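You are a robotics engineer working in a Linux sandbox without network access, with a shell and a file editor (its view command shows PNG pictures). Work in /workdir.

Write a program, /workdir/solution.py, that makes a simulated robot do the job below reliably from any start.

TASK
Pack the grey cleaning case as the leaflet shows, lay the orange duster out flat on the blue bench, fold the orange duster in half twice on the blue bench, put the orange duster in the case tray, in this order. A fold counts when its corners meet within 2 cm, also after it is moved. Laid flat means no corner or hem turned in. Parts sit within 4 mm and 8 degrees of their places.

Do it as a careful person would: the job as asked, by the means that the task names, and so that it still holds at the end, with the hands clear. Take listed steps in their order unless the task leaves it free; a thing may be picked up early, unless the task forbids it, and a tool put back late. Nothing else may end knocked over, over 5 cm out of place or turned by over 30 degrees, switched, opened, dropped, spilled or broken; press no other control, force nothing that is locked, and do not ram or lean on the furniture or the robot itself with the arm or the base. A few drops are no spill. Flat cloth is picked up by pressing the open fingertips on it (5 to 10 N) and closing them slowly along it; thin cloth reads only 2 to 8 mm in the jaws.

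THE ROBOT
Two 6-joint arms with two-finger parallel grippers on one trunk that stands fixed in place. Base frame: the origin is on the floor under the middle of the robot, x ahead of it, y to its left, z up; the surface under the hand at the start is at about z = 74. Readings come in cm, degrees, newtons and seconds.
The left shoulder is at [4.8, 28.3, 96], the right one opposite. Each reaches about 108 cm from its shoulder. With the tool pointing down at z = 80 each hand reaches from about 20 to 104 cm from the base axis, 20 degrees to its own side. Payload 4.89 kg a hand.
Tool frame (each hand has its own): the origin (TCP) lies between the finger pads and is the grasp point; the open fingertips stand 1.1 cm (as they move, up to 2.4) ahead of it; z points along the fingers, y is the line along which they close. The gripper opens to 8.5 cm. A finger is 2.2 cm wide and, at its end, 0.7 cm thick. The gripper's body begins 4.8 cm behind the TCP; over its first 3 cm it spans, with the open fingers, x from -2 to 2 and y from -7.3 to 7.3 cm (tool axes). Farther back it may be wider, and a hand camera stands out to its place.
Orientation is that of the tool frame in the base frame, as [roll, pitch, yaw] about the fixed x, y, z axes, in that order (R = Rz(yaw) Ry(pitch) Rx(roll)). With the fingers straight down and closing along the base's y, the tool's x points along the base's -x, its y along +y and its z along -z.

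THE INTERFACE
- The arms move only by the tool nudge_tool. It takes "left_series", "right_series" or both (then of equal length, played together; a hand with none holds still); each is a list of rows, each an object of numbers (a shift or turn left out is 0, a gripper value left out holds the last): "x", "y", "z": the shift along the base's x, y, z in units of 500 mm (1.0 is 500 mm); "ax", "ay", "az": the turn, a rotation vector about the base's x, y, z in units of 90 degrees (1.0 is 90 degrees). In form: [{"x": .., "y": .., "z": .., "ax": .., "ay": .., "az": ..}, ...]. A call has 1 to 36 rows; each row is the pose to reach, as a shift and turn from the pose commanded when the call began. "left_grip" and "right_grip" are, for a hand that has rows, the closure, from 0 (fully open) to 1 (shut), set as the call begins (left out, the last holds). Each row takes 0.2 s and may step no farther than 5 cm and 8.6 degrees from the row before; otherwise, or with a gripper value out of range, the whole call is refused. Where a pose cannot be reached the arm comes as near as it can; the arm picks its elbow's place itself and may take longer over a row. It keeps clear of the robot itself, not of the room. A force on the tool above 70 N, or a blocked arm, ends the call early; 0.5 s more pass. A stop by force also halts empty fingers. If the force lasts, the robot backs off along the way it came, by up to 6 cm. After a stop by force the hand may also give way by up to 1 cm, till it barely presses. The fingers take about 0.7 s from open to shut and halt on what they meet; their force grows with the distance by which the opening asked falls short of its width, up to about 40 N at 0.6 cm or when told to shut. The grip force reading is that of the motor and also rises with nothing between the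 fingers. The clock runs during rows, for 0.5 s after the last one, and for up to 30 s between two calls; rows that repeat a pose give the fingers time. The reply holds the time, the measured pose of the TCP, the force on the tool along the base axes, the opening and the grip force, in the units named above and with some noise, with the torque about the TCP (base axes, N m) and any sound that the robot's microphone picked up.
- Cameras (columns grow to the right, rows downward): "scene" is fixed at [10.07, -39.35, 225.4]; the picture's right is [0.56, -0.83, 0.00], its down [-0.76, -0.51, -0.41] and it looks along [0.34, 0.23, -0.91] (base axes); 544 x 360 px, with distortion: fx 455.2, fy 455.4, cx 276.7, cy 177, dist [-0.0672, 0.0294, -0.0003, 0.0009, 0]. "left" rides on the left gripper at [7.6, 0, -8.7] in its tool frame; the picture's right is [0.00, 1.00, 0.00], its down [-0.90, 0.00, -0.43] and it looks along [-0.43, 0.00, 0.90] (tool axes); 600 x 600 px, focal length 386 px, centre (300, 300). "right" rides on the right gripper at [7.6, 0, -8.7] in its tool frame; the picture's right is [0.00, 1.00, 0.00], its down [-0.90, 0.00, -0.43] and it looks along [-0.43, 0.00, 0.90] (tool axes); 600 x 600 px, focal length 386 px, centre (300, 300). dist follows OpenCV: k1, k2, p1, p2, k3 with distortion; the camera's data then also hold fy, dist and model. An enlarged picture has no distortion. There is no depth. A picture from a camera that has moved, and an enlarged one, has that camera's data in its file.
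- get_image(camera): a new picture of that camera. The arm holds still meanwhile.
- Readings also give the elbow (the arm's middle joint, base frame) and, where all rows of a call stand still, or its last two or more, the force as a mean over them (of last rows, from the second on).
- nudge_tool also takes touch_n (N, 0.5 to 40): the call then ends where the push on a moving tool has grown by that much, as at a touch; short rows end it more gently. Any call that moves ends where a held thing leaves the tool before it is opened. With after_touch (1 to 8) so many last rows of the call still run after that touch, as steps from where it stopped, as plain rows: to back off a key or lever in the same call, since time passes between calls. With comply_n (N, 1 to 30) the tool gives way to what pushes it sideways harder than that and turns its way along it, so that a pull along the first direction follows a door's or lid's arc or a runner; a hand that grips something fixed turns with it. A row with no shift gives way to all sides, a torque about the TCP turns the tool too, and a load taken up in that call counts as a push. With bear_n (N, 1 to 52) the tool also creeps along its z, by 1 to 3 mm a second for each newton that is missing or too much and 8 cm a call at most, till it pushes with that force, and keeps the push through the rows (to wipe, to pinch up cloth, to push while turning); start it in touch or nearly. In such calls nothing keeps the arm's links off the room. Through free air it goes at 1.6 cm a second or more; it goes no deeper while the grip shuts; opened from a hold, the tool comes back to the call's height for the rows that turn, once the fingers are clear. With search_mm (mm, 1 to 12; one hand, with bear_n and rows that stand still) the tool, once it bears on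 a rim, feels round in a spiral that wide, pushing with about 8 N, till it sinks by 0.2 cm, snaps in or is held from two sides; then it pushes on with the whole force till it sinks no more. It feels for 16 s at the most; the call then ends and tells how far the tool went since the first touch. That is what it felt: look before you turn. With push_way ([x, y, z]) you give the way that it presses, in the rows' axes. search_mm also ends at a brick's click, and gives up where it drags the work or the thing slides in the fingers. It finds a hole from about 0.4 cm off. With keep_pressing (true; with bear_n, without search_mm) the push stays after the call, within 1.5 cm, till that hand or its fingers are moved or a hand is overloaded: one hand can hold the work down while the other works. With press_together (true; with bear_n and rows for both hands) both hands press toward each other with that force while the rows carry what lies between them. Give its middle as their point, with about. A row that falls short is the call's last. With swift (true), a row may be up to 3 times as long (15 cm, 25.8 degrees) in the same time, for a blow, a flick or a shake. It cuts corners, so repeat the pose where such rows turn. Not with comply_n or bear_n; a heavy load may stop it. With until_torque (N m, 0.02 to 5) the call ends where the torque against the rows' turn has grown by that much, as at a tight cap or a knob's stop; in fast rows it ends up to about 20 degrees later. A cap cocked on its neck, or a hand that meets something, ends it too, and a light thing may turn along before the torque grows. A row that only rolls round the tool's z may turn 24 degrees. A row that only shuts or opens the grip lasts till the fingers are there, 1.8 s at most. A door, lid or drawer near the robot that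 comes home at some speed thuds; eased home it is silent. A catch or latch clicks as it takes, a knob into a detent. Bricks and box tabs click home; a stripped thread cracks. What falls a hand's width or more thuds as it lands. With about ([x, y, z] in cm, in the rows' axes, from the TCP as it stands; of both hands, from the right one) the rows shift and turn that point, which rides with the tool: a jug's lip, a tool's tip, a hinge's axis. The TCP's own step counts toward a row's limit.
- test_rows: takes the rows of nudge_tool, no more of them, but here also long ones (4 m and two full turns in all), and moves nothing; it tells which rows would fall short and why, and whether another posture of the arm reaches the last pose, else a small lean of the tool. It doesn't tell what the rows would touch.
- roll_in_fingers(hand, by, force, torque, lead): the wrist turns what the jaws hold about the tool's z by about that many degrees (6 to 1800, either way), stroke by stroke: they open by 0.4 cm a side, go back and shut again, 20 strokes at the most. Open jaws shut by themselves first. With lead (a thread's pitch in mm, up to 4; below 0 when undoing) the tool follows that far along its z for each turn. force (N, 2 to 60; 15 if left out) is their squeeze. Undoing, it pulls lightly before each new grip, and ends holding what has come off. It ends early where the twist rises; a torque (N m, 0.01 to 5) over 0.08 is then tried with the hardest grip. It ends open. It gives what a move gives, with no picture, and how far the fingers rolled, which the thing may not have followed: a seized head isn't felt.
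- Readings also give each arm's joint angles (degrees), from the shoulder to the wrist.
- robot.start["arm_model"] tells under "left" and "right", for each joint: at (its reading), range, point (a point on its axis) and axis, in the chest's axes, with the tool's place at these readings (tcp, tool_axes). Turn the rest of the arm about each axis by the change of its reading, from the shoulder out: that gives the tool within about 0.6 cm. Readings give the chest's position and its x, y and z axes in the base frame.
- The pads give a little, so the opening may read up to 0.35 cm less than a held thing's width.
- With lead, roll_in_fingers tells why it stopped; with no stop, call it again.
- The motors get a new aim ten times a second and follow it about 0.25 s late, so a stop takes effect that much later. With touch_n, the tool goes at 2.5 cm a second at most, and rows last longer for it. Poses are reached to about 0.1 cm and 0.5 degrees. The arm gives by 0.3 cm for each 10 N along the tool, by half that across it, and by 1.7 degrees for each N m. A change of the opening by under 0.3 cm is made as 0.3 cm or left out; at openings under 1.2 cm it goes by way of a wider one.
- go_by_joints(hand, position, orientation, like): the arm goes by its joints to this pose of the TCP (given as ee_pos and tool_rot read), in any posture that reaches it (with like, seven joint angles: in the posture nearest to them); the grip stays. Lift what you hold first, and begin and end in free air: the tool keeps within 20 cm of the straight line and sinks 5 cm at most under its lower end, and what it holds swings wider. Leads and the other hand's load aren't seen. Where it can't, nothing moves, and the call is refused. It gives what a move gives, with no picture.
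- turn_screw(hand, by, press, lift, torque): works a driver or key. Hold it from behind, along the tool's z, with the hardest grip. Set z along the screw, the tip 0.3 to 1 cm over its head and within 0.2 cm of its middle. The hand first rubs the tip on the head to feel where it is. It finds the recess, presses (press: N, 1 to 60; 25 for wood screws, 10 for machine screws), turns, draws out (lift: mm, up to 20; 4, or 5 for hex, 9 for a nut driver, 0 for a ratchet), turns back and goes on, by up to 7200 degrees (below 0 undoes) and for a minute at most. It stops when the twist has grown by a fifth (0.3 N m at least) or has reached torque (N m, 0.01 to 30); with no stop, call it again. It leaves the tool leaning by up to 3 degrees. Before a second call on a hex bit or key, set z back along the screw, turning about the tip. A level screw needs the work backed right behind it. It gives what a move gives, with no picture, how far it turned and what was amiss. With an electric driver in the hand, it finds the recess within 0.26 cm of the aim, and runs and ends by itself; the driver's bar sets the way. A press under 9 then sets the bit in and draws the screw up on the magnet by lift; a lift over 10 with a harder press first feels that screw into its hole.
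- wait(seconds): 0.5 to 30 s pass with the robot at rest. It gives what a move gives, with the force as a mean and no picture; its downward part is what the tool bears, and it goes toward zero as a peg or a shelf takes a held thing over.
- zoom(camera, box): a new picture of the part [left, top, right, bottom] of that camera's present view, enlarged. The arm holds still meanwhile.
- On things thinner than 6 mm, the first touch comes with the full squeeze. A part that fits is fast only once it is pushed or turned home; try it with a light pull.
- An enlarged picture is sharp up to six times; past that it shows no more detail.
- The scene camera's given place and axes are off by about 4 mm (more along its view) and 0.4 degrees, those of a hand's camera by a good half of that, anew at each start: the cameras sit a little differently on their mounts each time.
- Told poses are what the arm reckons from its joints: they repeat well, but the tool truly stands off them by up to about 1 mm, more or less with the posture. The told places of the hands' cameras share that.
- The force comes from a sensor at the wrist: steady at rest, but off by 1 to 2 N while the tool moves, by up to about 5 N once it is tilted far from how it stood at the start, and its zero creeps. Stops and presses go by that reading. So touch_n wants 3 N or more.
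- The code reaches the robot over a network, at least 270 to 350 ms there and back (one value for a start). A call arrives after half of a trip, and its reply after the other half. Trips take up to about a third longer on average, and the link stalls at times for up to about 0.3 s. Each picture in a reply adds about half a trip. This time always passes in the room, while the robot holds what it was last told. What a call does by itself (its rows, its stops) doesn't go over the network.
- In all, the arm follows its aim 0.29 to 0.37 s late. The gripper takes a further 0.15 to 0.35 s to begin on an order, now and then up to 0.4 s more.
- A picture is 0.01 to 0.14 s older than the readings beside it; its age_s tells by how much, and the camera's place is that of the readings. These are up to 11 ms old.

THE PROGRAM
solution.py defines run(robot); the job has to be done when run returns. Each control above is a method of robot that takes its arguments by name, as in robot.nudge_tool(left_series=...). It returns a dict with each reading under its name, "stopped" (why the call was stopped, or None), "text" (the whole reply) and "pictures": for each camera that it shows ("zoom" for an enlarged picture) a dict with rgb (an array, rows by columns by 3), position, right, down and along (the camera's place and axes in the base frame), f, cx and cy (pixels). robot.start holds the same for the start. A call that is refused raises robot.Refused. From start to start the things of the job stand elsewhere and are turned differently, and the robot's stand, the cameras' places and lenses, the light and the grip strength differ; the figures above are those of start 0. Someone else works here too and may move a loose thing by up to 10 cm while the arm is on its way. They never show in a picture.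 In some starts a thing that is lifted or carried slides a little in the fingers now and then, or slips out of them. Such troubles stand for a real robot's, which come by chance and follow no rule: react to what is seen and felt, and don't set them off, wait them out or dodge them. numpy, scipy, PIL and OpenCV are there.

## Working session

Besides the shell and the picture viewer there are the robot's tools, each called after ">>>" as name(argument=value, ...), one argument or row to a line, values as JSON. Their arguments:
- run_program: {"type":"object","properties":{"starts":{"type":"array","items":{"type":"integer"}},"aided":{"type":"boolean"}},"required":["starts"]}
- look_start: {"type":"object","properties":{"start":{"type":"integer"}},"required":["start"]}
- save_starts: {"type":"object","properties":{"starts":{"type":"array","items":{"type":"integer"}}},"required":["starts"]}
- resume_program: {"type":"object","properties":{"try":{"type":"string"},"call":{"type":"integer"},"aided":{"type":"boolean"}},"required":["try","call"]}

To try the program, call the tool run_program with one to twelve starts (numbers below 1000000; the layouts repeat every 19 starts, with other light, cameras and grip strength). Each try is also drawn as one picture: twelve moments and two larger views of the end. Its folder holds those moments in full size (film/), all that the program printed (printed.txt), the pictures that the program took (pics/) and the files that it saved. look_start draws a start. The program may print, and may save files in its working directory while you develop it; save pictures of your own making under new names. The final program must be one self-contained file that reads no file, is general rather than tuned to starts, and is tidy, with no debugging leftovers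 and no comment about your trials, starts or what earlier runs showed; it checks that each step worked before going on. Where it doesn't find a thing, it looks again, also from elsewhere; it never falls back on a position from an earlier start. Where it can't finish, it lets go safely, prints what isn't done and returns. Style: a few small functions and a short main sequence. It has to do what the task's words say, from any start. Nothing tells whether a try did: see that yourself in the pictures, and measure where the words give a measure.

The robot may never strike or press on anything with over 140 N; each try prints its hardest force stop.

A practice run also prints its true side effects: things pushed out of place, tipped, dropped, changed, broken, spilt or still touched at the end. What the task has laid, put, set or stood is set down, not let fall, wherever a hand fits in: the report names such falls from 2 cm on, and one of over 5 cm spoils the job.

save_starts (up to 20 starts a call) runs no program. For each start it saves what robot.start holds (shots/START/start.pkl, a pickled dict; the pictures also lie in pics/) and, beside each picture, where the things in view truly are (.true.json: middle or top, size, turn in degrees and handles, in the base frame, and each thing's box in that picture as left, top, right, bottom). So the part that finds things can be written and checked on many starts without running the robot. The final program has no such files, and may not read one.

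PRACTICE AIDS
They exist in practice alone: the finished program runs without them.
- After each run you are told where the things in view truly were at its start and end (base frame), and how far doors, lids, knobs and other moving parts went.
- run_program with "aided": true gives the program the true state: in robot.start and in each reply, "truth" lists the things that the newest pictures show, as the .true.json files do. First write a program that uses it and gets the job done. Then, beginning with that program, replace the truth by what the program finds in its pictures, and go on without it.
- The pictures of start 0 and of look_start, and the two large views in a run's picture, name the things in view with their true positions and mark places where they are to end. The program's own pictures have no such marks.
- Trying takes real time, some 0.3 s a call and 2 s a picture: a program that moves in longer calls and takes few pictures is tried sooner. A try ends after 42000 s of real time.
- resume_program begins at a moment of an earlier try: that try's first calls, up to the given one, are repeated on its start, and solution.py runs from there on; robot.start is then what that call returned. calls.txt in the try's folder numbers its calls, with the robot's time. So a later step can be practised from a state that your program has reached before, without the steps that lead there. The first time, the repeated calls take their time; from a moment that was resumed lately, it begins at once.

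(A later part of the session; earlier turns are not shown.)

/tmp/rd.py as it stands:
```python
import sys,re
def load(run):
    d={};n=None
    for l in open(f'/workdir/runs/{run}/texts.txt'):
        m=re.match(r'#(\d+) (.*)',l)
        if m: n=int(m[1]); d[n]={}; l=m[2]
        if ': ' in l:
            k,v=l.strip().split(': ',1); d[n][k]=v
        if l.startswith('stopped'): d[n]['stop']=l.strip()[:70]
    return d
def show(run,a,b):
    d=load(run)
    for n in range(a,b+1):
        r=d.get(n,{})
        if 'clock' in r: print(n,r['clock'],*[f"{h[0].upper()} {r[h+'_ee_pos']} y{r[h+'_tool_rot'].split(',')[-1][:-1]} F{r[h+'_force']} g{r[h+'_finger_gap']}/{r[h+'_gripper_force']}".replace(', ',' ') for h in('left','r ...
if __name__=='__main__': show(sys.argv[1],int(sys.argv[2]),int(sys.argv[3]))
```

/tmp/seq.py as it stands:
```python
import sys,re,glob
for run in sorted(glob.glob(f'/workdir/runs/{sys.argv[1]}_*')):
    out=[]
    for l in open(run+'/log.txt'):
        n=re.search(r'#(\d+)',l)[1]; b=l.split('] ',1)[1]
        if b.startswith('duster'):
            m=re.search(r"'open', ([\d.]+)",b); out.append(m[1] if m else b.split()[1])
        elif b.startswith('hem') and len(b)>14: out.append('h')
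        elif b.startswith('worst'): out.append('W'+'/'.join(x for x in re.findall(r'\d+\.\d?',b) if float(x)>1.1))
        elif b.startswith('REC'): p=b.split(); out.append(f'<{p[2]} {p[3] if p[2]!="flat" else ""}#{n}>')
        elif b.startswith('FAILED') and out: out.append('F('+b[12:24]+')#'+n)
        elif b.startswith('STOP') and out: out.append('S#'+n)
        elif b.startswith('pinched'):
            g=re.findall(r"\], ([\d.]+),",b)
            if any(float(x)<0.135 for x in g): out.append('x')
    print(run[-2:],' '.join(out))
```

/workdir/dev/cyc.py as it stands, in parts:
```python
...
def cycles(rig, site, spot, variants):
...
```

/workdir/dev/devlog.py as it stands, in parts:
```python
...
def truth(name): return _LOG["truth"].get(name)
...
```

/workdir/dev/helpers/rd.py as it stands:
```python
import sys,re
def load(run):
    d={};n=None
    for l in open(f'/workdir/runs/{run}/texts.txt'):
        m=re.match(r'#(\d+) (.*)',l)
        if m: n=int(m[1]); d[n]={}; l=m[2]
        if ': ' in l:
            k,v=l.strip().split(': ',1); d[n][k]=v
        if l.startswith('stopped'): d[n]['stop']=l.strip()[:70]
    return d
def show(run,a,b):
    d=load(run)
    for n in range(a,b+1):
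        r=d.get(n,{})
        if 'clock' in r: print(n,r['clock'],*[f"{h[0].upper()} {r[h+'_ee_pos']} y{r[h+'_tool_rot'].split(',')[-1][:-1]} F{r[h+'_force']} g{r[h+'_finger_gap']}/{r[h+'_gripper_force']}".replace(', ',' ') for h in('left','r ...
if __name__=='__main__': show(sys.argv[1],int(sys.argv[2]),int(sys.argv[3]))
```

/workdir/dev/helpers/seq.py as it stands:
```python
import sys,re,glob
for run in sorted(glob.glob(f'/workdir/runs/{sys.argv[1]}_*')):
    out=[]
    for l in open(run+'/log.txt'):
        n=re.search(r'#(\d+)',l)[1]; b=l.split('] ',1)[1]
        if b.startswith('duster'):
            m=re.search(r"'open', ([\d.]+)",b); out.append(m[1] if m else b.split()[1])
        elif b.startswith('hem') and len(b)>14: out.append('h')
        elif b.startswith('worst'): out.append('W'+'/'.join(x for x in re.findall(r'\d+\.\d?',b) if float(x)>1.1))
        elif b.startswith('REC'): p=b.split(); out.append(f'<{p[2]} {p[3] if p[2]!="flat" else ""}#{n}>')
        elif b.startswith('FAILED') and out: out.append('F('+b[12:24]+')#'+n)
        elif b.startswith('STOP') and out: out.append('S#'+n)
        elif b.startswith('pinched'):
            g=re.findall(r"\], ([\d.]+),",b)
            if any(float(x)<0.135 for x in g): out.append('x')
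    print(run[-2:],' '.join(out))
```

View /workdir/view/a.png

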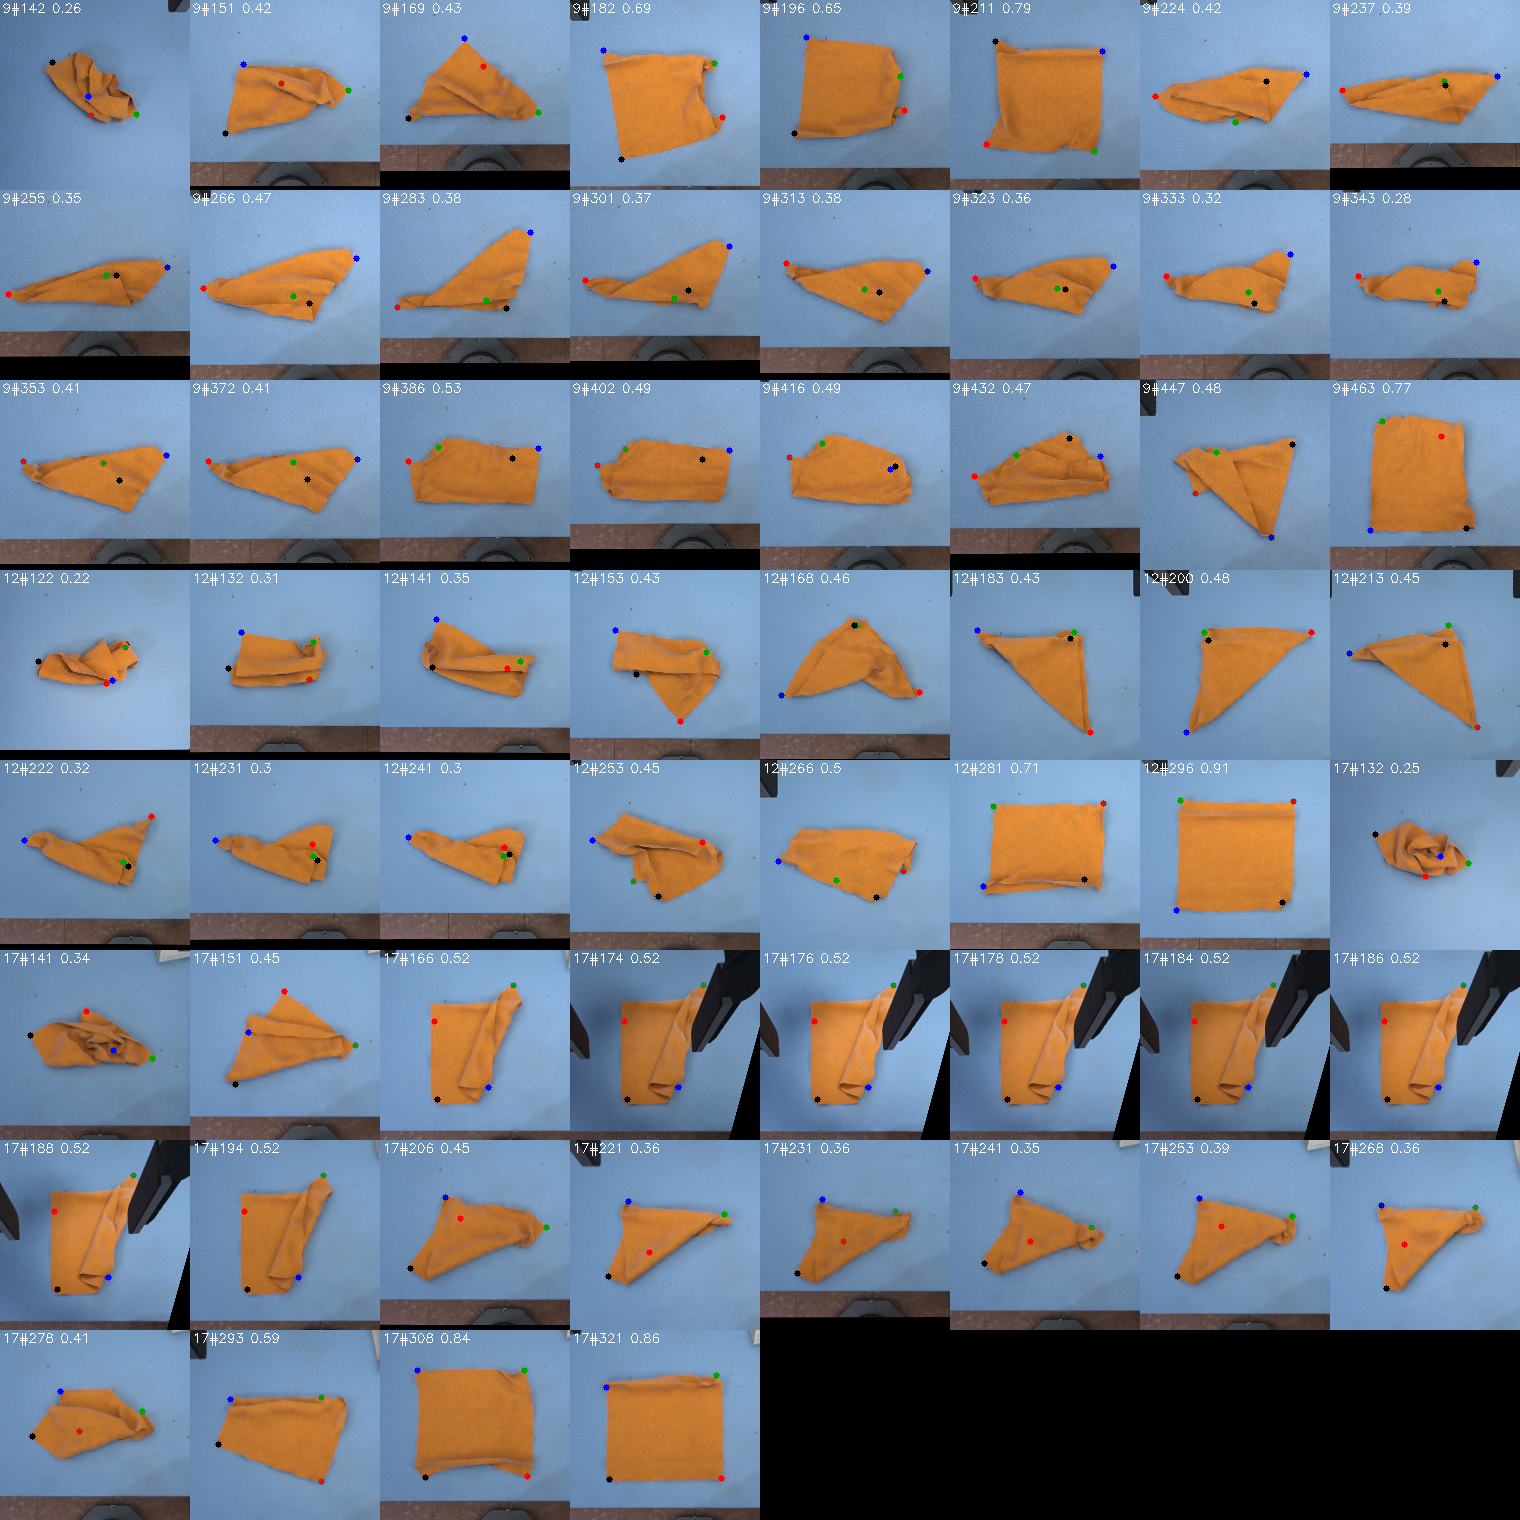

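```bash
cd /workdir; python3 /tmp/cp.py a 8 190 071_start1:150:420 071_start3:220:400 071_start17:305:420 071_start8:330:540 && echo ok
```

```text
ok
```

View /workdir/view/a.png

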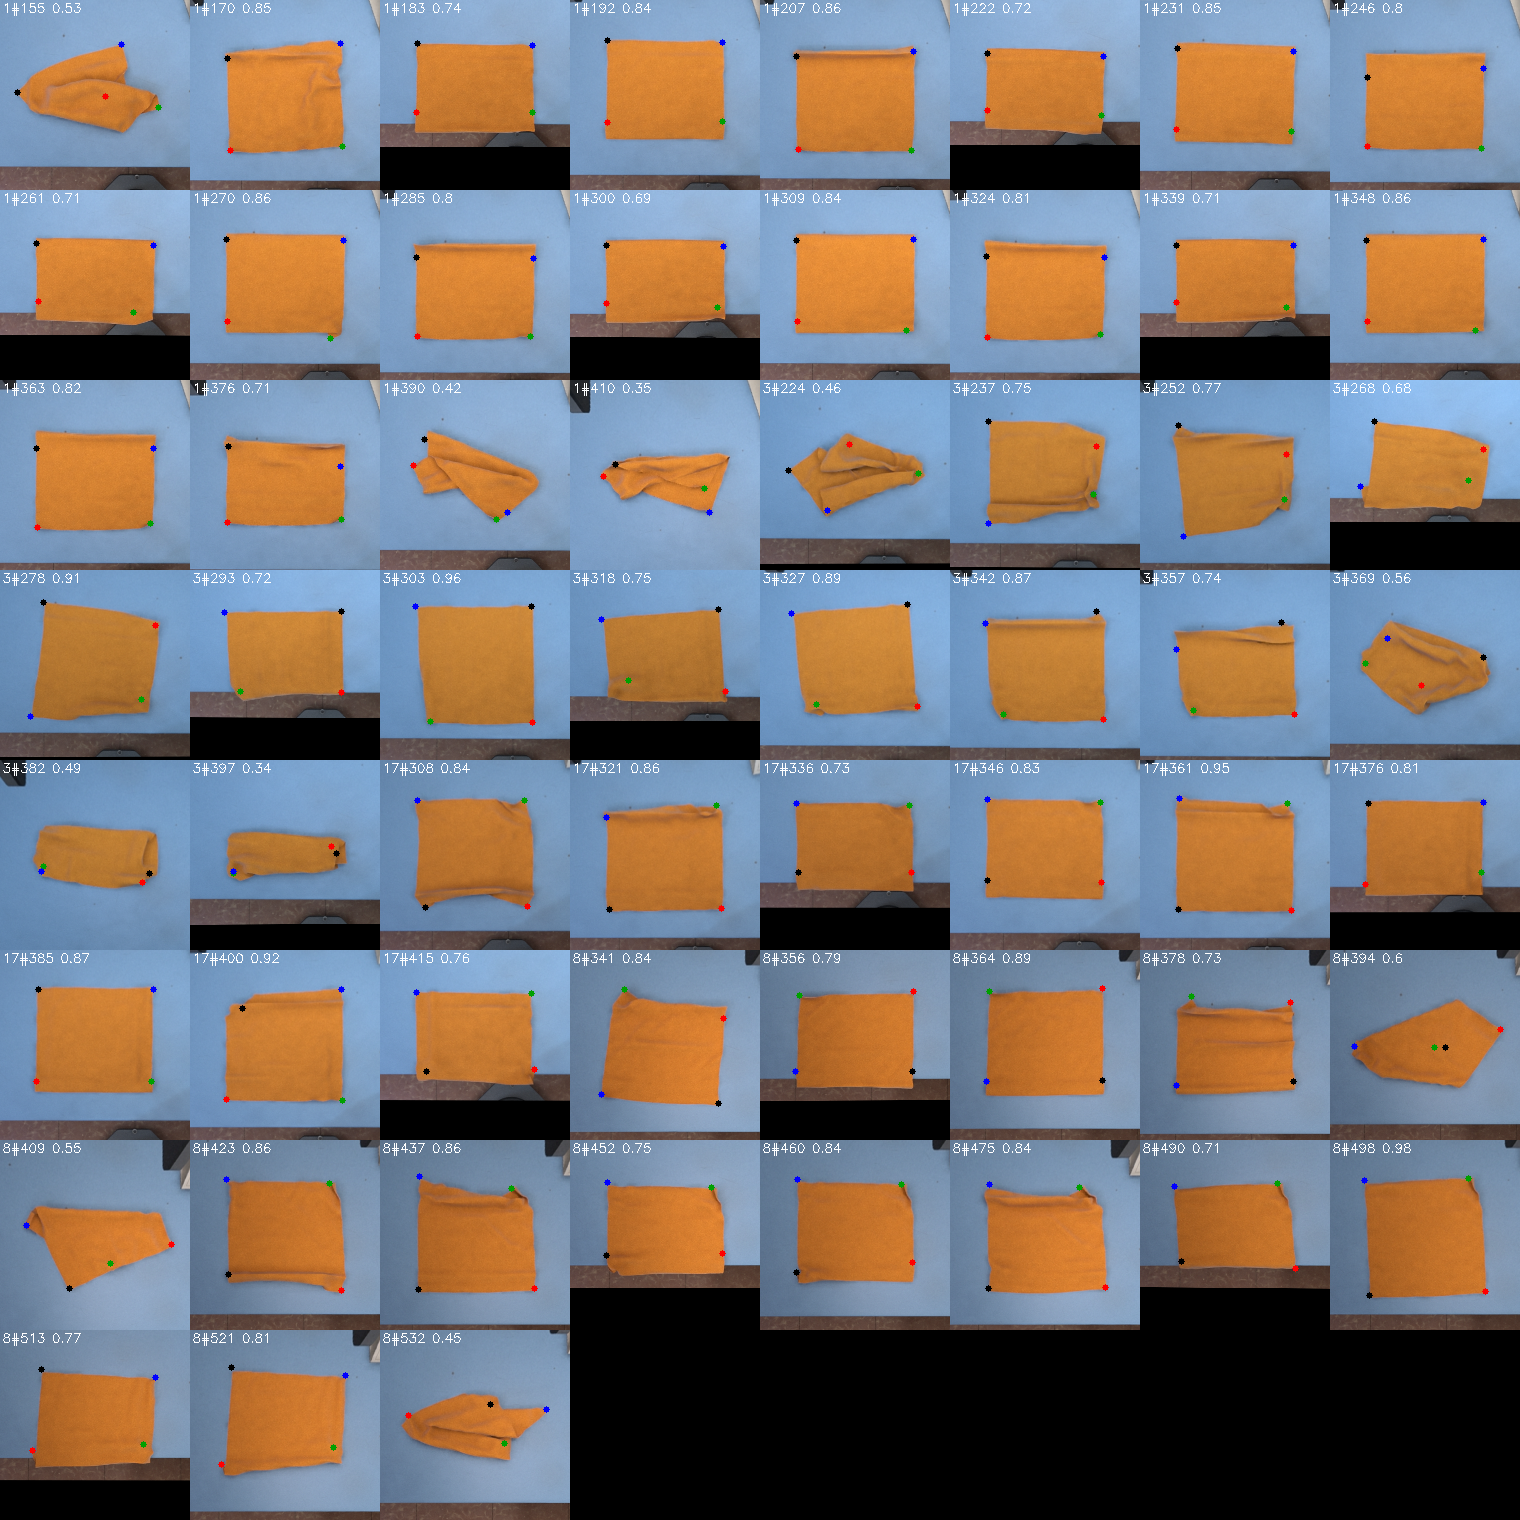

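```bash
cd /workdir; ls runs | awk -F_ '{print $1}' | uniq -c | awk '$1>2' | tr '\n' ';'; for r in 052; do python3 /tmp/seq.py $r | sed -E 's/<(one|turned|two|pressed|slid|tray)[^>]*>//g' | cut -c1-420; done; for d in runs/071_*; do echo -n "$d "; python3 - <<E
import re
t=open('$d/texts.txt').read()
import json,os
f='$d/cycles.jsonl'
print([(json.loads(l)['opt']['inset']) for l in open(f)][:1] if os.path.exists(f) else '')
E
done
```

```text
     12 005;      8 006;     12 007;     12 045;     12 052;     12 071;19 0.22 0.32 0.48 h x 0.46 h 0.59 h 0.86 h 0.87 h 0.81 1.0 <flat #226> 0.5  0.27  0.29  0.29 0.34 0.56 h 0.69 h 0.74 h 0.88 h 0.81 0.99 <flat #363> 0.5  0.27  0.28 
20 0.24 0.29 0.31 0.56 h 0.85 h 0.8 0.99 W1.7 0.83 1.0 W1.8 0.83 0.99 W1.6 0.84 1.0 W1.5 0.84
23 0.2 0.5 h 0.74 h 0.77 0.99 <flat #181> 0.49  0.26  S#219 F(duster slipp)#219 0.26 0.26 0.45 h 0.96 W1.8 0.81 0.97 W1.8 0.83 0.98 W1.5 0.83 0.98 W1.5 0.83 0.98 W1.6 0.83 0.98 W1.5
24 0.2 0.47 h 0.47 h 0.83 h 0.8 1.0 W1.5 0.81 1.0 W1.5 0.82 1.0 W1.5 0.82 1.0 W1.6 0.81 1.0 W1.5
25 0.23 0.39 h 0.63 h 0.87 h 0.93 W1.8 0.83 1.0 <flat #237> 0.53  0.26  0.25  0.25 0.42 h x 0.5 h 0.85 h 0.82 1.0 <flat #353> 0.52  0.27  0.27 
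26 0.26 0.34 0.74 h 0.9 W1.2/1.4 0.8 0.98 <flat #193> 0.52  0.3  0.31  0.31 0.31 0.26 0.58 h 0.59 h 0.71 h 0.89 W2.8 0.8 0.98 W2. 0.82 0.98 W1.9/2.2 0.8 0.98 W1.8/2.3 0.82
27 0.23 0.36 0.39 h 0.58 h x 0.49 h 0.46 h S#218 F(hands do not)#218 0.46 0.43 h 0.35 0.53 h 0.61 h 0.91 W2./2.2 0.78 1.0 W1.8
28 0.26 0.5 h x 0.47 h 0.82 h 0.78 0.99 <flat #223> 0.49  0.25  0.26  0.26 0.3 0.38 h 0.81 h 0.79 1.0 <flat #332> 0.5  0.29  0.28 
30 
32 0.29 0.42 h x 0.39 h 0.5 h 0.82 h 0.8 0.98 <flat #211> 0.5  0.26  0.27  0.27 0.28 0.57 h 0.89 h 0.79 0.98 <flat #320> 0.51  0.27  0.27 
34 0.23 0.41 h x x 0.84 h 0.79 1.0 <flat #196> 0.53  0.27  0.28  0.28 0.37 x 0.35 0.45 h x 0.6 h 0.53 h 0.48 h 0.62 x 0.48 h 0.43 h 0.77 h 0.8 0.98 W1.6 0.8
36 0.25 0.32 0.33 0.52 h 0.78 h 0.81 1.0 <flat #202> 0.51  0.27  0.26  0.26 0.31 0.41 h 0.41 h S#289 x x x F(fingers did )#299 0.41 h x x x F(fingers did )#315 0.42 h x x 0.69 h 0.78 x 0.6 h 0.61 h 0.81 h 0.89 W1.5/1.7 0.76 0.98 <flat #440> 0.5  0.27  0.28 
runs/071_start0 
runs/071_start1 
runs/071_start11 [4.0]
runs/071_start12 
runs/071_start17 
runs/071_start18 [4.0]
runs/071_start2 
runs/071_start3 
runs/071_start5 [4.0]
runs/071_start6 [4.0]
runs/071_start8 [4.0]
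runs/071_start9 
```

```bash
cd /workdir/dev; cat p2_pack.py
```

```text
# ---------------------------------------------------------------- packing

TRAVEL_Z = 91.0
LOOKOUT_Z = 116.0
HOVER = 2.7
YAW_RANGE = {"left": (-150, 110), "right": (-110, 150)}
# Lookouts of the left and the right hand, from the case's middle.
SURVEY_SPOTS = (((-8, 66), (-6, 18)), ((2, 46), (4, 4)), ((-18, 80), (-14, 34)), ((16, 74), (12, 36)))


def parked(hand, case):
    return (at([46, 50], LOOKOUT_Z) if hand == "left" else in_case(case, [-10, -10, LOOKOUT_Z])), tool()


def withdraw(rig):
    """Draw low hands back along their fingers, to above everything on the bench."""
    for hand in HANDS:
        position, rotation = rig.pose(hand)
        if position[2] < TRAVEL_Z + 5:
            back = position - rotation.apply([0, 0, 9])
            rig.go(hand, (back, rotation), (at(back, max(back[2], TRAVEL_Z + 8)), rotation))


def locate_case(rig, empty):
    """Look for the case from above with the right hand; the sockets of these parts are empty."""
    for spot in ((48, -36), (58, -30), (44, -44), (54, -20)):
        rig.go("right", (at(spot, LOOKOUT_Z), tool()), settle=1)
        view = rig.look("right")
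        case = find_case(view)
        if case is not None:
            return fit_case(view, case, empty)[0] if empty else case
    raise Failed("the case is not in sight")


def calibrate_on_case(rig, case):
    """Measure the right camera's mounting on the empty sockets; returns the case's refined place."""
    views = []
    for yaw, offset in ((-70, (0, -3, 20)), (0, (2, 0, 14)), (90, (0, 8, 22)), (90, (-6, 4, 12))):
        pose = in_case(case, np.add([SOCKET_ROW, 0, CASE_TOP], offset)), tool(case[2] + yaw)
        rig.go("right", pose, settle=1)
        views.append(rig.look_at("right", in_case(case, socket_rims(PARTS)[0]), 45))
    rig.mount["right"], case = calibrate(views, case)
    return case


def survey(rig, case, parts, first):
    """Look over the bench with both hands, from more places until the first of the parts is found."""
    views = []
    withdraw(rig)
    for spots in np.roll(SURVEY_SPOTS, -first, axis=0):
        rig.move({hand: [(at(case[:2] + spot, LOOKOUT_Z), tool())] for hand, spot in zip(HANDS, spots)},
                 gaps=dict.fromkeys(HANDS, OPEN), settle=1)
        views += [rig.look(hand) for hand in HANDS]
        found = find_case(views[-1]) if spots[1][1] < 20 else None
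        if found is not None and norm(found[:2] - case[:2]) > 2:
            case = locate_case(rig, parts)
        seen = Survey(deepcopy(views), case, parts)
        if parts[0] in seen.places:
            return seen
    raise Failed(f"the {parts[0].name} is not in sight")


def grasp_pose(part, place, yaw, along):
    """The tool pose that takes a standing part by its top, or a lying one `along` from its foot."""
    if stands(place):
        rotation, tips = swing(UP, place.axis) * tool(yaw), place.foot + part.hold * place.axis
    else:
        flat = bearing(place.axis)
        rotation = swing(heading(flat), place.axis) * tool(yaw + wrap(flat - yaw, 180))
        tips = place.foot + along * place.axis + rotation.apply([0, 0, min(radius(part) - 0.25, 1.2)])
    return tips - rotation.apply([0, 0, tip_length(2 * radius(part))]), rotation


def overhead(part, place, yaw):
    """The tool pose that has the camera above the part, with all of it in view."""
    return at(middle(part, place) + (7.6 if stands(place) else 4.5) * heading(yaw), TRAVEL_Z), tool(yaw)


def choose_grasp(seen, hand, part, options):
    """Of these (yaw, along), the first within reach that leaves the fingers room, or None."""
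    place, ranked = seen.places[part], []
    room = seen.room(part, low=not stands(place))
    for rank, (yaw, along) in enumerate(options):
        position, rotation = grasp_pose(part, place, yaw, along)
        span = radius(part) + np.array([0.8, 1.5, 3.0, 4.5])
        gaps = seen.plan.value(room, position + np.outer([span, -span], rotation.apply([0, 1, 0]))).reshape(2, 4)
        if (YAW_RANGE[hand][0] < yaw < YAW_RANGE[hand][1] and reaches(hand, position, rotation)
                and reaches(hand, *overhead(part, place, yaw)) and gaps[:, :2].min() > 0.6
                and (hand == "right" or position[1] > seen.case[1])):
            ranked.append((min(gaps.min(), 3.0) - 0.02 * rank, yaw, along))
    return max(ranked)[1:] if ranked else None


def free_spot(seen, part):
    """A clear spot on the bench near the case that both hands reach."""
    room = np.minimum(seen.room(part, low=True), seen.inside + 2) * ~over_case(seen.case, seen.plan.cells)
    spots = seen.plan.points(BENCH_Z)[::4, ::4].reshape(-1, 3)
    merit = np.minimum(room[::4, ::4].ravel(), 10) - 0.1 * norm(spots - in_case(seen.case, [0, 22, BENCH_Z]))
    return next(spot for spot in spots[np.argsort(-merit)]
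                if reaches("right", spot + 3 * UP, tool()) and reaches("left", at(spot + [2, -9, 0], TRAVEL_Z), tool(-90)))


def holds_part(rig, hand):
    return hand in rig.held and 0.7 < rig.gap(hand) < 5


def hold(rig, hand, part, place):
    """Shut the fingers on a part at this place, and note how it sits in them."""
    rig.grip({hand: 0}, rows=2)
    position, rotation = rig.pose(hand)
    rig.held[hand] = Place(rotation.inv().apply(place.foot - position), rotation.inv().apply(place.axis))
    log("gripped", rig.gap(hand), rig.state[f"{hand}_gripper_force"])
    if not holds_part(rig, hand):
        raise Failed(f"the {hand} hand missed the {part.name}")


def held_place(rig, hand):
    position, rotation = rig.pose(hand)
    return Place(position + rotation.apply(rig.held[hand].foot), rotation.apply(rig.held[hand].axis))


def with_foot_at(rig, hand, foot, rotation):
    """The tool pose that brings the held part's foot there."""
    return foot - rotation.apply(rig.held[hand].foot), rotation


def carry(rig, hand, part, *feet, rotation=None, **options):
    """Take the held part's foot through these points."""
    rotation = rig.rotation(hand) if rotation is None else rotation
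    stopped = rig.go(hand, *(with_foot_at(rig, hand, foot, rotation) for foot in feet), **options)
    if not holds_part(rig, hand) or stopped and "touch_n" not in options:
        raise Failed(f"the {part.name} did not get where it was carried")


def low_way(seen, part, start, end):
    """Points for the held part's foot: close over the bench, around or else over what is in the way."""
    room, clearance = seen.room(part), 5.0 if stands(start) else 12.0
    aside, ways = unit(np.cross(UP, end - start.foot)), []
    count = int(norm(end - start.foot) / 8) + 1
    for detour in (0, 5, -5, 10, -10):
        via = (start.foot + end) / 2 + detour * aside
        way = np.concatenate([np.linspace(start.foot, via, count, endpoint=False), np.linspace(via, end, count + 1)])
        levels = np.where(over_case(seen.case, way, CASE_SIZE + 5), CASE_TOP + HOVER, BENCH_Z + HOVER)
        levels[seen.plan.value(room, way) < clearance] = BENCH_Z + 11
        way[:, 2] = maximum_filter(levels, 3)
        cost = way[:, 2].mean() + 0.05 * abs(detour) + 9 * (detour != 0 and seen.plan.value(seen.inside, via) < 10)
        ways.append((cost, way))
    way = min(ways, key=lambda option: option[0])[1]
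    way[:2, 2] = np.maximum(way[:2, 2], start.foot[2] + 1)
    return way[[0, *range(len(way))]]


def transport(rig, hand, part, seen, feet, rotation):
    """Lift the held part and take its foot through these points."""
    way = low_way(seen, part, held_place(rig, hand), feet[0])
    turns = [tool(*angles) for angles in np.linspace(tool_angles(hand, rig.rotation(hand)), tool_angles(hand, rotation), len(way))]
    poses = [with_foot_at(rig, hand, *step) for step in [*zip(way, turns), *product(feet, [rotation])]]
    if rig.go(hand, *poses, settle=1) or not holds_part(rig, hand):
        raise Failed(f"the {part.name} did not get where it was carried")


def release(rig, hand, part):
    rig.grip({hand: 2 * radius(part) + 1.6}, rows=2)
    del rig.held[hand]
    rig.shift(hand, rig.rotation(hand).apply([0, 0, -10]))


def set_down(rig, hand, part, seen):
    """Put the held part on a clear spot; a lying part ends with its top toward the right."""
    spot, axis = free_spot(seen, part), rig.held[hand].axis
    if axis[2] > -0.7:
        rotation = tool(90 * np.sign(axis[0]))
        spot = spot + radius(part) * UP - rotation.apply(axis) * length(part) / 2
    else:
        rotation = tool(30, 60) if part is BRUSH else tool()
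    transport(rig, hand, part, seen, [spot + HOVER * UP], rotation)
    carry(rig, hand, part, spot - 0.8 * UP, touch_n=3.5)
    release(rig, hand, part)


def take(rig, hand, part, seen, grasp):
    """Look closely at the part and grip it where it rests."""
    place = seen.places[part]
    position, rotation = overhead(part, place, grasp[0])
    rig.move({hand: [(position + 10 * UP, rotation), (position, rotation)],
              OTHER[hand]: [parked(OTHER[hand], seen.case)] * 2}, settle=1)
    view = seen.tidy(rig.look_at(hand, np.concatenate(solids(part, place)), 45), part)
    (score, place), *reversed_fit = (fit_part([view], part, guess, 6) for guess in either_way(part, place))
    log(f"close look {part.name} {score:.2f}", np.round([*middle(part, place), bearing(place.axis)], 2), [round(f[0], 2) for f in reversed_fit])
    if score < max([0.4] + [fit[0] for fit in reversed_fit]):
        raise Failed(f"the {part.name} is not where it was thought to be")
    position, rotation = grasp_pose(part, place, *grasp)
    depth = length(part) - part.hold if stands(place) else 2 * radius(part)
    clear = position - rotation.apply([0, 0, depth + 1])
    rig.go(hand, (at(clear, max(clear[2], TRAVEL_Z - 2)), rotation), (clear, rotation),
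           gap=2 * radius(part) + 1.8, settle=2)
    rig.go(hand, (position, rotation), touch_n=4)
    if norm(rig.position(hand) - position) > 0.9:
        raise Failed(f"something is in the way at the {part.name}")
    hold(rig, hand, part, place)
    if part is BRUSH and not stands(place) and rig.gap(hand) > 1.4:
        hold(rig, hand, part, Place(place.foot - 0.2 * UP, place.axis))


def inspect(rig, hand, part, seen):
    """Find the part's place in space from two close pictures, as it may lean or lie on something."""
    centre, views = middle(part, seen.places[part]), []
    rig.go(OTHER[hand], parked(OTHER[hand], seen.case))
    for offset in ([-10, 0, 7], [0, 8 * np.sign(-centre[1]), 7]):
        position, rotation = overhead(part, seen.places[part], 0)
        rig.go(hand, (position + offset, rotation), settle=1)
        views.append(seen.tidy(rig.look(hand), part))
    score, place = find_part(views, part, lambda point: norm(point - centre) < 12, free=True)
    if score < 0.35:
        raise Failed(f"the {part.name} is no longer where it was")
    if place.axis[2] > 0.99 or abs(place.axis[2]) < 0.12:
        axis, rest = (UP, length(part) / 2) if stands(place) else (heading(bearing(place.axis)), radius(part))
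        centre = middle(part, place)
        for floor in (TRAY_FLOOR, CASE_TOP) if over_case(seen.case, centre) else (BENCH_Z,):
            if abs(floor + rest - centre[2]) < 1:
                centre[2] = floor + rest
        place = Place(centre - axis * length(part) / 2, axis)
    seen.places[part] = place


def drag_clear(rig, hand, part, seen):
    """Draw a lying part away from what it lies against, with the fingertips on it."""
    place = seen.places[part]
    top = middle(part, place) + (radius(part) + tip_length(0)) * UP
    across = unit(np.cross(UP, place.axis))
    way = max((across, -across), key=lambda way: seen.plan.value(seen.room(part, low=True), top + 2.5 * way))
    rotation = tool(wrap(bearing(across), 180))
    rig.go(hand, (at(top, TRAVEL_Z + 4), rotation), (top + 2 * UP, rotation), gap=0)
    rig.go(hand, (top - UP, rotation), touch_n=3)
    rig.shift(hand, 4 * way, speed=4, bear_n=3)


def relay(rig, part, seen):
    """Move the part to where it can be taken better."""
    place = seen.places[part]
    if stands(place):
        options = [(yaw, 0) for yaw in sorted(range(-90, 91, 15), key=abs)]
    else:
        options = [(wrap(bearing(place.axis) + flip), length(part) * share)
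                   for share in (0.45, 0.3, 0.6, 0.15, 0.7) for flip in (0, 180)]
    for hand in HANDS:
        grasp = choose_grasp(seen, hand, part, options)
        if grasp:
            take(rig, hand, part, seen, grasp)
            return set_down(rig, hand, part, seen)
    if stands(place):
        raise Failed(f"the {part.name} is out of reach")
    drag_clear(rig, nearer_hand(middle(part, place)), part, seen)


def nearer_hand(point):
    return "left" if point[1] > 0 else "right"


def hand_over(rig, part, seen):
    """Pass a part that the left hand took lying to the right hand, which takes it by its top."""
    foot = free_spot(seen, part) + [0, 4, 11]
    transport(rig, "left", part, seen, [foot], tool(-90))
    axis, rotation = tool(90, 45).apply(-UP), tool(90, 45)
    rig.move({"left": [with_foot_at(rig, "left", foot, tool(-90, 45))],
              "right": [(foot + (length(part) + 8) * axis, rotation)]}, gaps={"right": 2 * radius(part) + 2.4})
    if not holds_part(rig, "left"):
        raise Failed(f"the {part.name} slipped out of the left hand")
    place = held_place(rig, "left")
    position = place.foot + place.axis * (part.hold + tip_length(2 * radius(part)))
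    rig.go("right", (position + (length(part) - part.hold + 1) * axis, rotation), settle=1)
    if rig.go("right", (position, rotation), touch_n=5):
        raise Failed(f"the {part.name} sits askew in the left hand")
    hold(rig, "right", part, place)
    release(rig, "left", part)
    foot = held_place(rig, "right").foot
    rig.move({"left": [parked("left", seen.case)], "right": [with_foot_at(rig, "right", foot, tool(90))]})


def lower_into_socket(rig, part, foot, rotation):
    """Lower the held part till it touches, feel for the socket if it has stopped too high; returns where its foot is."""
    carry(rig, "right", part, at(foot, CASE_TOP + HOVER - 0.4), rotation=rotation, settle=1)
    carry(rig, "right", part, foot - 1.2 * UP, rotation=rotation, touch_n=4)
    touched = held_place(rig, "right").foot[2]
    log("lowered", part.name, np.round(held_place(rig, "right").foot - foot, 2), rig.state["right_force"])
    if touched > SOCKET_FLOOR + 1.2:
        rig.grip({"right": 0}, rows=3, bear_n=8, search_mm=10)
        log("searched", np.round(held_place(rig, "right").foot - foot, 2))
        if held_place(rig, "right").foot[2] > max(SOCKET_FLOOR + 1.2, touched - 2.2):
            raise Failed(f"the {part.name} did not go into its socket")
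    return held_place(rig, "right").foot


def insert(rig, part, seen):
    """Carry the part over its socket, look again, seat it and see that it stands there."""
    yaw = 0 if part is BRUSH and rig.gap("right") > 1.4 else 90
    way = [(SOCKET_ROW - 7, 12), (SOCKET_ROW - 7, part.socket), (SOCKET_ROW, part.socket)]
    way = way[int(over_case(seen.case, held_place(rig, "right").foot)):]
    transport(rig, "right", part, seen, [in_case(seen.case, [*point, CASE_TOP + HOVER]) for point in way],
              tool(yaw + seen.case[2]))
    view = seen.tidy(rig.look("right"), part)
    blank_out(view, part, held_place(rig, "right"))
    case, contrast = fit_case(view, seen.case, PARTS[PARTS.index(part):][:3])
    log("case", np.round(case, 2), round(contrast, 2), truth("grey cleaning case") and truth("grey cleaning case")["centre"])
    if contrast > 0.1:
        seen.case = case
    foot = seat(seen.case, part).foot
    seen.case = seen.case + at(lower_into_socket(rig, part, foot, tool(yaw + seen.case[2])) - foot, 0)
    release(rig, "right", part)
    rig.go("right", (at(foot - 12 * heading(seen.case[2]), TRAVEL_Z + 6), tool()), gap=OPEN, settle=1)
    if not shows_seated(rig.look("right"), seen.case, part):
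        raise Failed(f"the {part.name} does not stand in its socket")


def pack_part(rig, part, seen, careful):
    """One step toward packing the part; returns whether it is in."""
    if careful or over_case(seen.case, middle(part, seen.places[part]), CASE_SIZE + 4):
        inspect(rig, nearer_hand(seen.places[part].foot), part, seen)
    place = seen.places[part]
    if stands(place):
        hand, options = "right", [(yaw, 0) for yaw in sorted(range(-45, 140, 15), key=lambda yaw: abs(yaw - 85))]
    else:
        hand, options = "left", [(bearing(place.axis), along) for along in (2.5, 1.5, 3.5) if along < part.hold - 1.9]
    grasp = choose_grasp(seen, hand, part, options)
    log("grasp", hand, grasp)
    if grasp is None:
        relay(rig, part, seen)
        return False
    take(rig, hand, part, seen, grasp)
    if hand == "left":
        hand_over(rig, part, seen)
    insert(rig, part, seen)
    return True


def put_back(rig, part, seen):
    """After a failed step: set down the part, if a hand still holds it."""
    for hand in ("right", "left"):
        if holds_part(rig, hand):
            try:
                set_down(rig, hand, part, seen)
            except Failed:
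                pass
    rig.held.clear()


def pack(rig):
    """Put the parts in their sockets in the leaflet's order; returns the case's place."""
    case = calibrate_on_case(rig, locate_case(rig, PARTS))
    for index, part in enumerate(PARTS):
        failures = 0
        for _ in range(12):
            seen = survey(rig, case, PARTS[index:], failures // 2)
            try:
                packed = pack_part(rig, part, seen, failures % 3 == 2)
            except Failed as failure:
                log("FAILED:", failure, rig.gap("left"), rig.gap("right"))
                put_back(rig, part, seen)
                packed, failures = False, failures + 1
            case = seen.case
            if packed:
                break
        else:
            raise Failed(f"the {part.name} is not packed")
    return case
```

```bash
cd /workdir; sed -n '/seated polish/,$p' runs/071_start0/log.txt | head -60 | cut -c1-170; python3 /tmp/rd.py 071_start0 70 80; python3 - <<'E'
import json
last=None
for l in open('/workdir/runs/071_start0/truth.jsonl'):
    n,t=json.loads(l)
    d={x['name']:x for x in t}
    c=d.get('grey cleaning case'); b=d.get('dusting brush')
    s=(c and (c['centre'],c.get('turn') or c.get('turn_deg')), b and b['centre'])
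    if s!=last and 55<n<135: print(n,s)
    last=s
E
```

```text
[140s #59 r124] seated polish jar 0.40
[143s #62 r130] find case [  0.83  53.6  -44.2    0.  ]
[143s #62 r131] find dusting brush 0.75 [48.4 22.4 74.8 -0.6 -0.8  0. ]
[143s #62 r131] find spirit bottle 0.61 [44.  12.8 78.1  0.   0.   1. ]
[143s #62 r132] find dial oil vial 0.58 [49.9 -7.9 77.9  0.   0.   1. ]
[143s #62 r132] grasp left (-128.5, 3.5)
[152s #64 r137] close look dusting brush 0.84 [  48.45   22.44   74.8  -127.38] [np.float64(0.46)]
[159s #67 r141] gripped 1.2 40.1
[176s #72 r155] gripped 1.2 39.3
[189s #77 r169] case [ 52.96 -44.98  -1.27] 0.03 [57.6, -59.3, 75.8]
[193s #79 r172] lowered dusting brush [0.13 0.15 3.89] [-0.8, 0.6, 1.8]
[210s #80 r189] searched [0.5  0.05 3.75]
[210s #80 r189] FAILED: the dusting brush did not go into its socket 3.17 0.89
[218s #85 r200] find case [  0.18  80.4  -29.8  -32.  ]
[218s #85 r200] find dusting brush 0.62 [ 55.2 -27.2  74.8  -0.3  -0.9   0. ]
[218s #85 r200] find spirit bottle 0.00 None
[218s #85 r200] find dial oil vial 0.63 [50.  -7.6 77.9  0.   0.   1. ]
[218s #85 r200] grasp left (-109.99999999999999, 2.5)
[222s #87 r203] close look dusting brush 0.00 [  55.21  -27.22   74.8  -110.  ] [np.float64(0.0)]
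[222s #87 r203] FAILED: the dusting brush is not where it was thought to be 8.47 8.52
[227s #91 r209] find case [  0.65  57.6  -59.4    2.  ]
[231s #93 r213] find case [  0.72  57.6  -59.4    2.  ]
[231s #93 r214] find dusting brush 0.85 [ 55.3 -27.4  74.8  -0.4  -0.9   0. ]
[231s #93 r214] find spirit bottle 0.71 [43.8 13.1 78.1  0.   0.   1. ]
[231s #93 r215] find dial oil vial 0.56 [49.9 -7.9 77.9  0.   0.   1. ]
[243s #98 r224] find dusting brush 0.83 [ 55.1 -27.3  75.8  -0.5  -0.9   0.2]
[243s #98 r224] grasp left (-118.79829862051866, 2.5)
[250s #99 r228] STOP stopped in row 22 (right hand): the arm was blocked (forearm on something outside)
[250s #100 r229] close look dusting brush 0.71 [  55.58  -27.06   75.85 -117.67] [np.float64(0.33)]
[258s #103 r233] gripped 1.61 40.2
[259s #104 r234] gripped 1.61 39.5
[274s #109 r247] gripped 1.61 40.1
[290s #114 r261] case [ 57.67 -59.47   1.27] 0.29 [57.6, -59.4, 75.8]
[294s #116 r265] lowered dusting brush [ 0.07 -0.02  1.35] [0.8, -0.1, 0.5]
[312s #117 r289] searched [0.56 0.06 0.26]
[319s #121 r296] seated dusting brush 0.71
[323s #124 r301] find case [  0.61  57.6  -59.4   -2.  ]
[323s #124 r302] find spirit bottle 0.74 [43.8 13.1 78.1  0.   0.   1. ]
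[323s #124 r302] find dial oil vial 0.62 [49.8 -7.9 77.9  0.   0.   1. ]
[323s #124 r302] grasp right (90, 0)
[330s #126 r307] close look spirit bottle 0.85 [44.02 12.98 78.1   0.  ] []
[338s #129 r312] gripped 3.24 39.0
[346s #130 r318] STOP stopped in row 29 (right hand): the arm was blocked
[346s #130 r318] FAILED: the spirit bottle did not get where it was carried 8.47 3.24
[362s #138 r332] find case [  0.61  57.6  -59.4   -2.  ]
[362s #138 r332] find spirit bottle 0.58 [ 48.  -25.1  78.1   0.    0.    1. ]
[362s #138 r333] find dial oil vial 0.64 [50.  -7.8 77.9  0.   0.   1. ]
[362s #138 r333] grasp right (90, 0)
[369s #140 r337] close look spirit bottle 0.95 [ 48.05 -24.98  78.1    0.  ] []
[377s #143 r342] gripped 3.24 39.4
[381s #144 r345] STOP stopped in row 14 (right hand): the held thing left the tool
[381s #144 r345] FAILED: the spirit bottle did not get where it was carried 8.47 1.56
[393s #149 r355] find case [  0.71  58.   -59.4   -2.  ]
[393s #149 r356] find spirit bottle 0.84 [ 60.3 -38.2  75.7  -0.3   1.    0. ]
[393s #149 r356] find dial oil vial 0.53 [49.7 -7.8 77.9  0.   0.   1. ]
[405s #154 r365] find spirit bottle 0.81 [ 60.3 -38.2  75.7  -0.2   1.   -0.1]
[405s #154 r365] grasp left None
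[412s #156 r369] close look spirit bottle 0.85 [ 60.3  -38.23  75.7  103.79] [np.float64(0.46)]
[420s #159 r375] gripped 3.24 39.1
[441s #167 r392] find case [  0.72  58.   -59.4   -2.  ]
70 170.1 L [54.04 -18.16 88.72] y 90.6 F[-1.6 -0.5 0.1] g1.2/39.7 R [54.05 -27.93 96.1] y -89.7 F[-1.6 1.8 1.1] g4.01/0.1 
71 173.6 L [54.03 -18.17 88.73] y 90.6 F[-1.7 -0.7 0.3] g1.2/39.9 R [54.03 -23.63 91.64] y -90.2 F[-1.6 1.6 0.8] g4.03/0.0 
72 175.6 L [54.0 -18.16 88.75] y 90.4 F[-4.7 -0.2 0.6] g1.2/40.7 R [54.08 -23.64 91.66] y -90.2 F[1.0 1.8 0.7] g1.2/39.3 
73 177.3 L [54.04 -18.25 88.73] y 90.4 F[-2.2 -0.9 0.5] g3.17/0.0 R [54.03 -23.63 91.64] y -90.2 F[-1.9 1.9 0.9] g1.2/40.1 
74 179.3 L [54.08 -11.13 95.77] y 90.4 F[-2.2 -1.3 -0.1] g3.17/0.0 R [54.03 -23.62 91.64] y -90.2 F[-1.5 1.7 0.9] g1.2/39.5 
75 183.7 L [45.97 50.01 116.07] y 179.9 F[-0.1 -0.4 0.4] g3.17/0.1 R [53.9 -16.99 94.41] y -90.0 F[-0.2 -0.6 -0.1] g1.2/39.6 
76 188.7 L [45.96 50.01 116.07] y 179.8 F[0.2 -0.6 0.1] g3.17/0.0 R [63.78 -47.39 89.73] y -90.0 F[-2.6 -0.4 0.1] g0.84/39.7 
78 190.7 L [45.97 50.0 116.07] y 179.8 F[0.3 -0.6 0.2] g3.17/0.0 R [63.86 -47.34 89.3] y -90.0 F[-0.4 0.1 -0.4] g0.84/39.6 
79 192.6 L [45.96 50.01 116.07] y 179.8 F[0.6 -0.8 0.0] g3.17/0.0 R [63.87 -47.31 87.85] y -90.0 F[-0.8 0.6 1.8] g0.84/39.8 stopped in row 2 (right hand): the force on the tool changed by as muc
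80 210.2 L [45.95 50.01 116.07] y 179.8 F[0.4 -1.1 0.2] g3.17/0.2 R [64.34 -47.41 87.71] y -89.9 F[-2.0 -0.1 7.7] g0.89/40.2 
60 (None, [48.4, 22.5, 74.8])
63 (([53.3, -44.0, 75.8], None), [48.4, 22.5, 74.8])
67 (([53.3, -44.0, 75.8], None), [48.5, 22.4, 74.8])
68 (([53.3, -44.0, 75.8], None), [54.0, -23.1, 85.1])
69 (([53.3, -44.0, 75.8], None), [54.1, -21.3, 89.4])
72 (([53.3, -44.0, 75.8], None), [54.0, -21.3, 89.4])
73 (([53.3, -44.0, 75.8], None), [53.9, -21.3, 89.4])
75 (([53.3, -44.0, 75.8], None), [53.9, -16.9, 91.1])
76 (([57.6, -59.3, 75.8], None), [63.4, -46.5, 82.0])
78 (([57.6, -59.3, 75.8], None), [63.6, -46.3, 81.6])
79 (([57.6, -59.3, 75.8], None), [63.6, -46.3, 80.1])
80 (([57.6, -59.4, 75.8], None), [63.9, -46.1, 80.1])
81 (([57.6, -59.4, 75.8], None), [53.2, -24.6, 78.4])
82 (([57.6, -59.4, 75.8], None), [53.3, -24.6, 78.4])
83 (([57.6, -59.4, 75.8], None), [55.3, -27.5, 74.6])
89 (None, [55.3, -27.5, 74.6])
95 (([57.6, -59.4, 75.8], None), [55.3, -27.5, 74.6])
97 (None, [55.3, -27.5, 74.6])
99 (([57.6, -59.4, 75.8], None), [55.3, -27.5, 74.6])
105 (([57.6, -59.4, 75.8], None), [48.0, -27.4, 83.9])
106 (([57.6, -59.4, 75.8], None), [48.0, -26.3, 88.7])
112 (None, [48.0, -22.1, 91.4])
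113 (([57.6, -59.4, 75.8], None), [66.9, -62.8, 86.8])
115 (([57.6, -59.4, 75.8], None), [66.9, -62.7, 86.4])
116 (([57.6, -59.4, 75.8], None), [66.9, -62.6, 82.4])
117 (([57.6, -59.0, 75.8], None), [67.3, -62.6, 81.3])
118 (([57.5, -59.0, 75.8], None), [67.8, -62.5, 80.7])
119 (([57.5, -59.0, 75.8], None), [67.9, -62.5, 80.7])
120 (([57.5, -59.0, 75.8], None), [67.7, -62.5, 80.7])
121 (([57.5, -59.0, 75.8], None), [67.8, -62.5, 80.7])
122 (None, [67.8, -62.5, 80.7])
130 (([57.5, -59.0, 75.8], None), [67.8, -62.5, 80.7])
```

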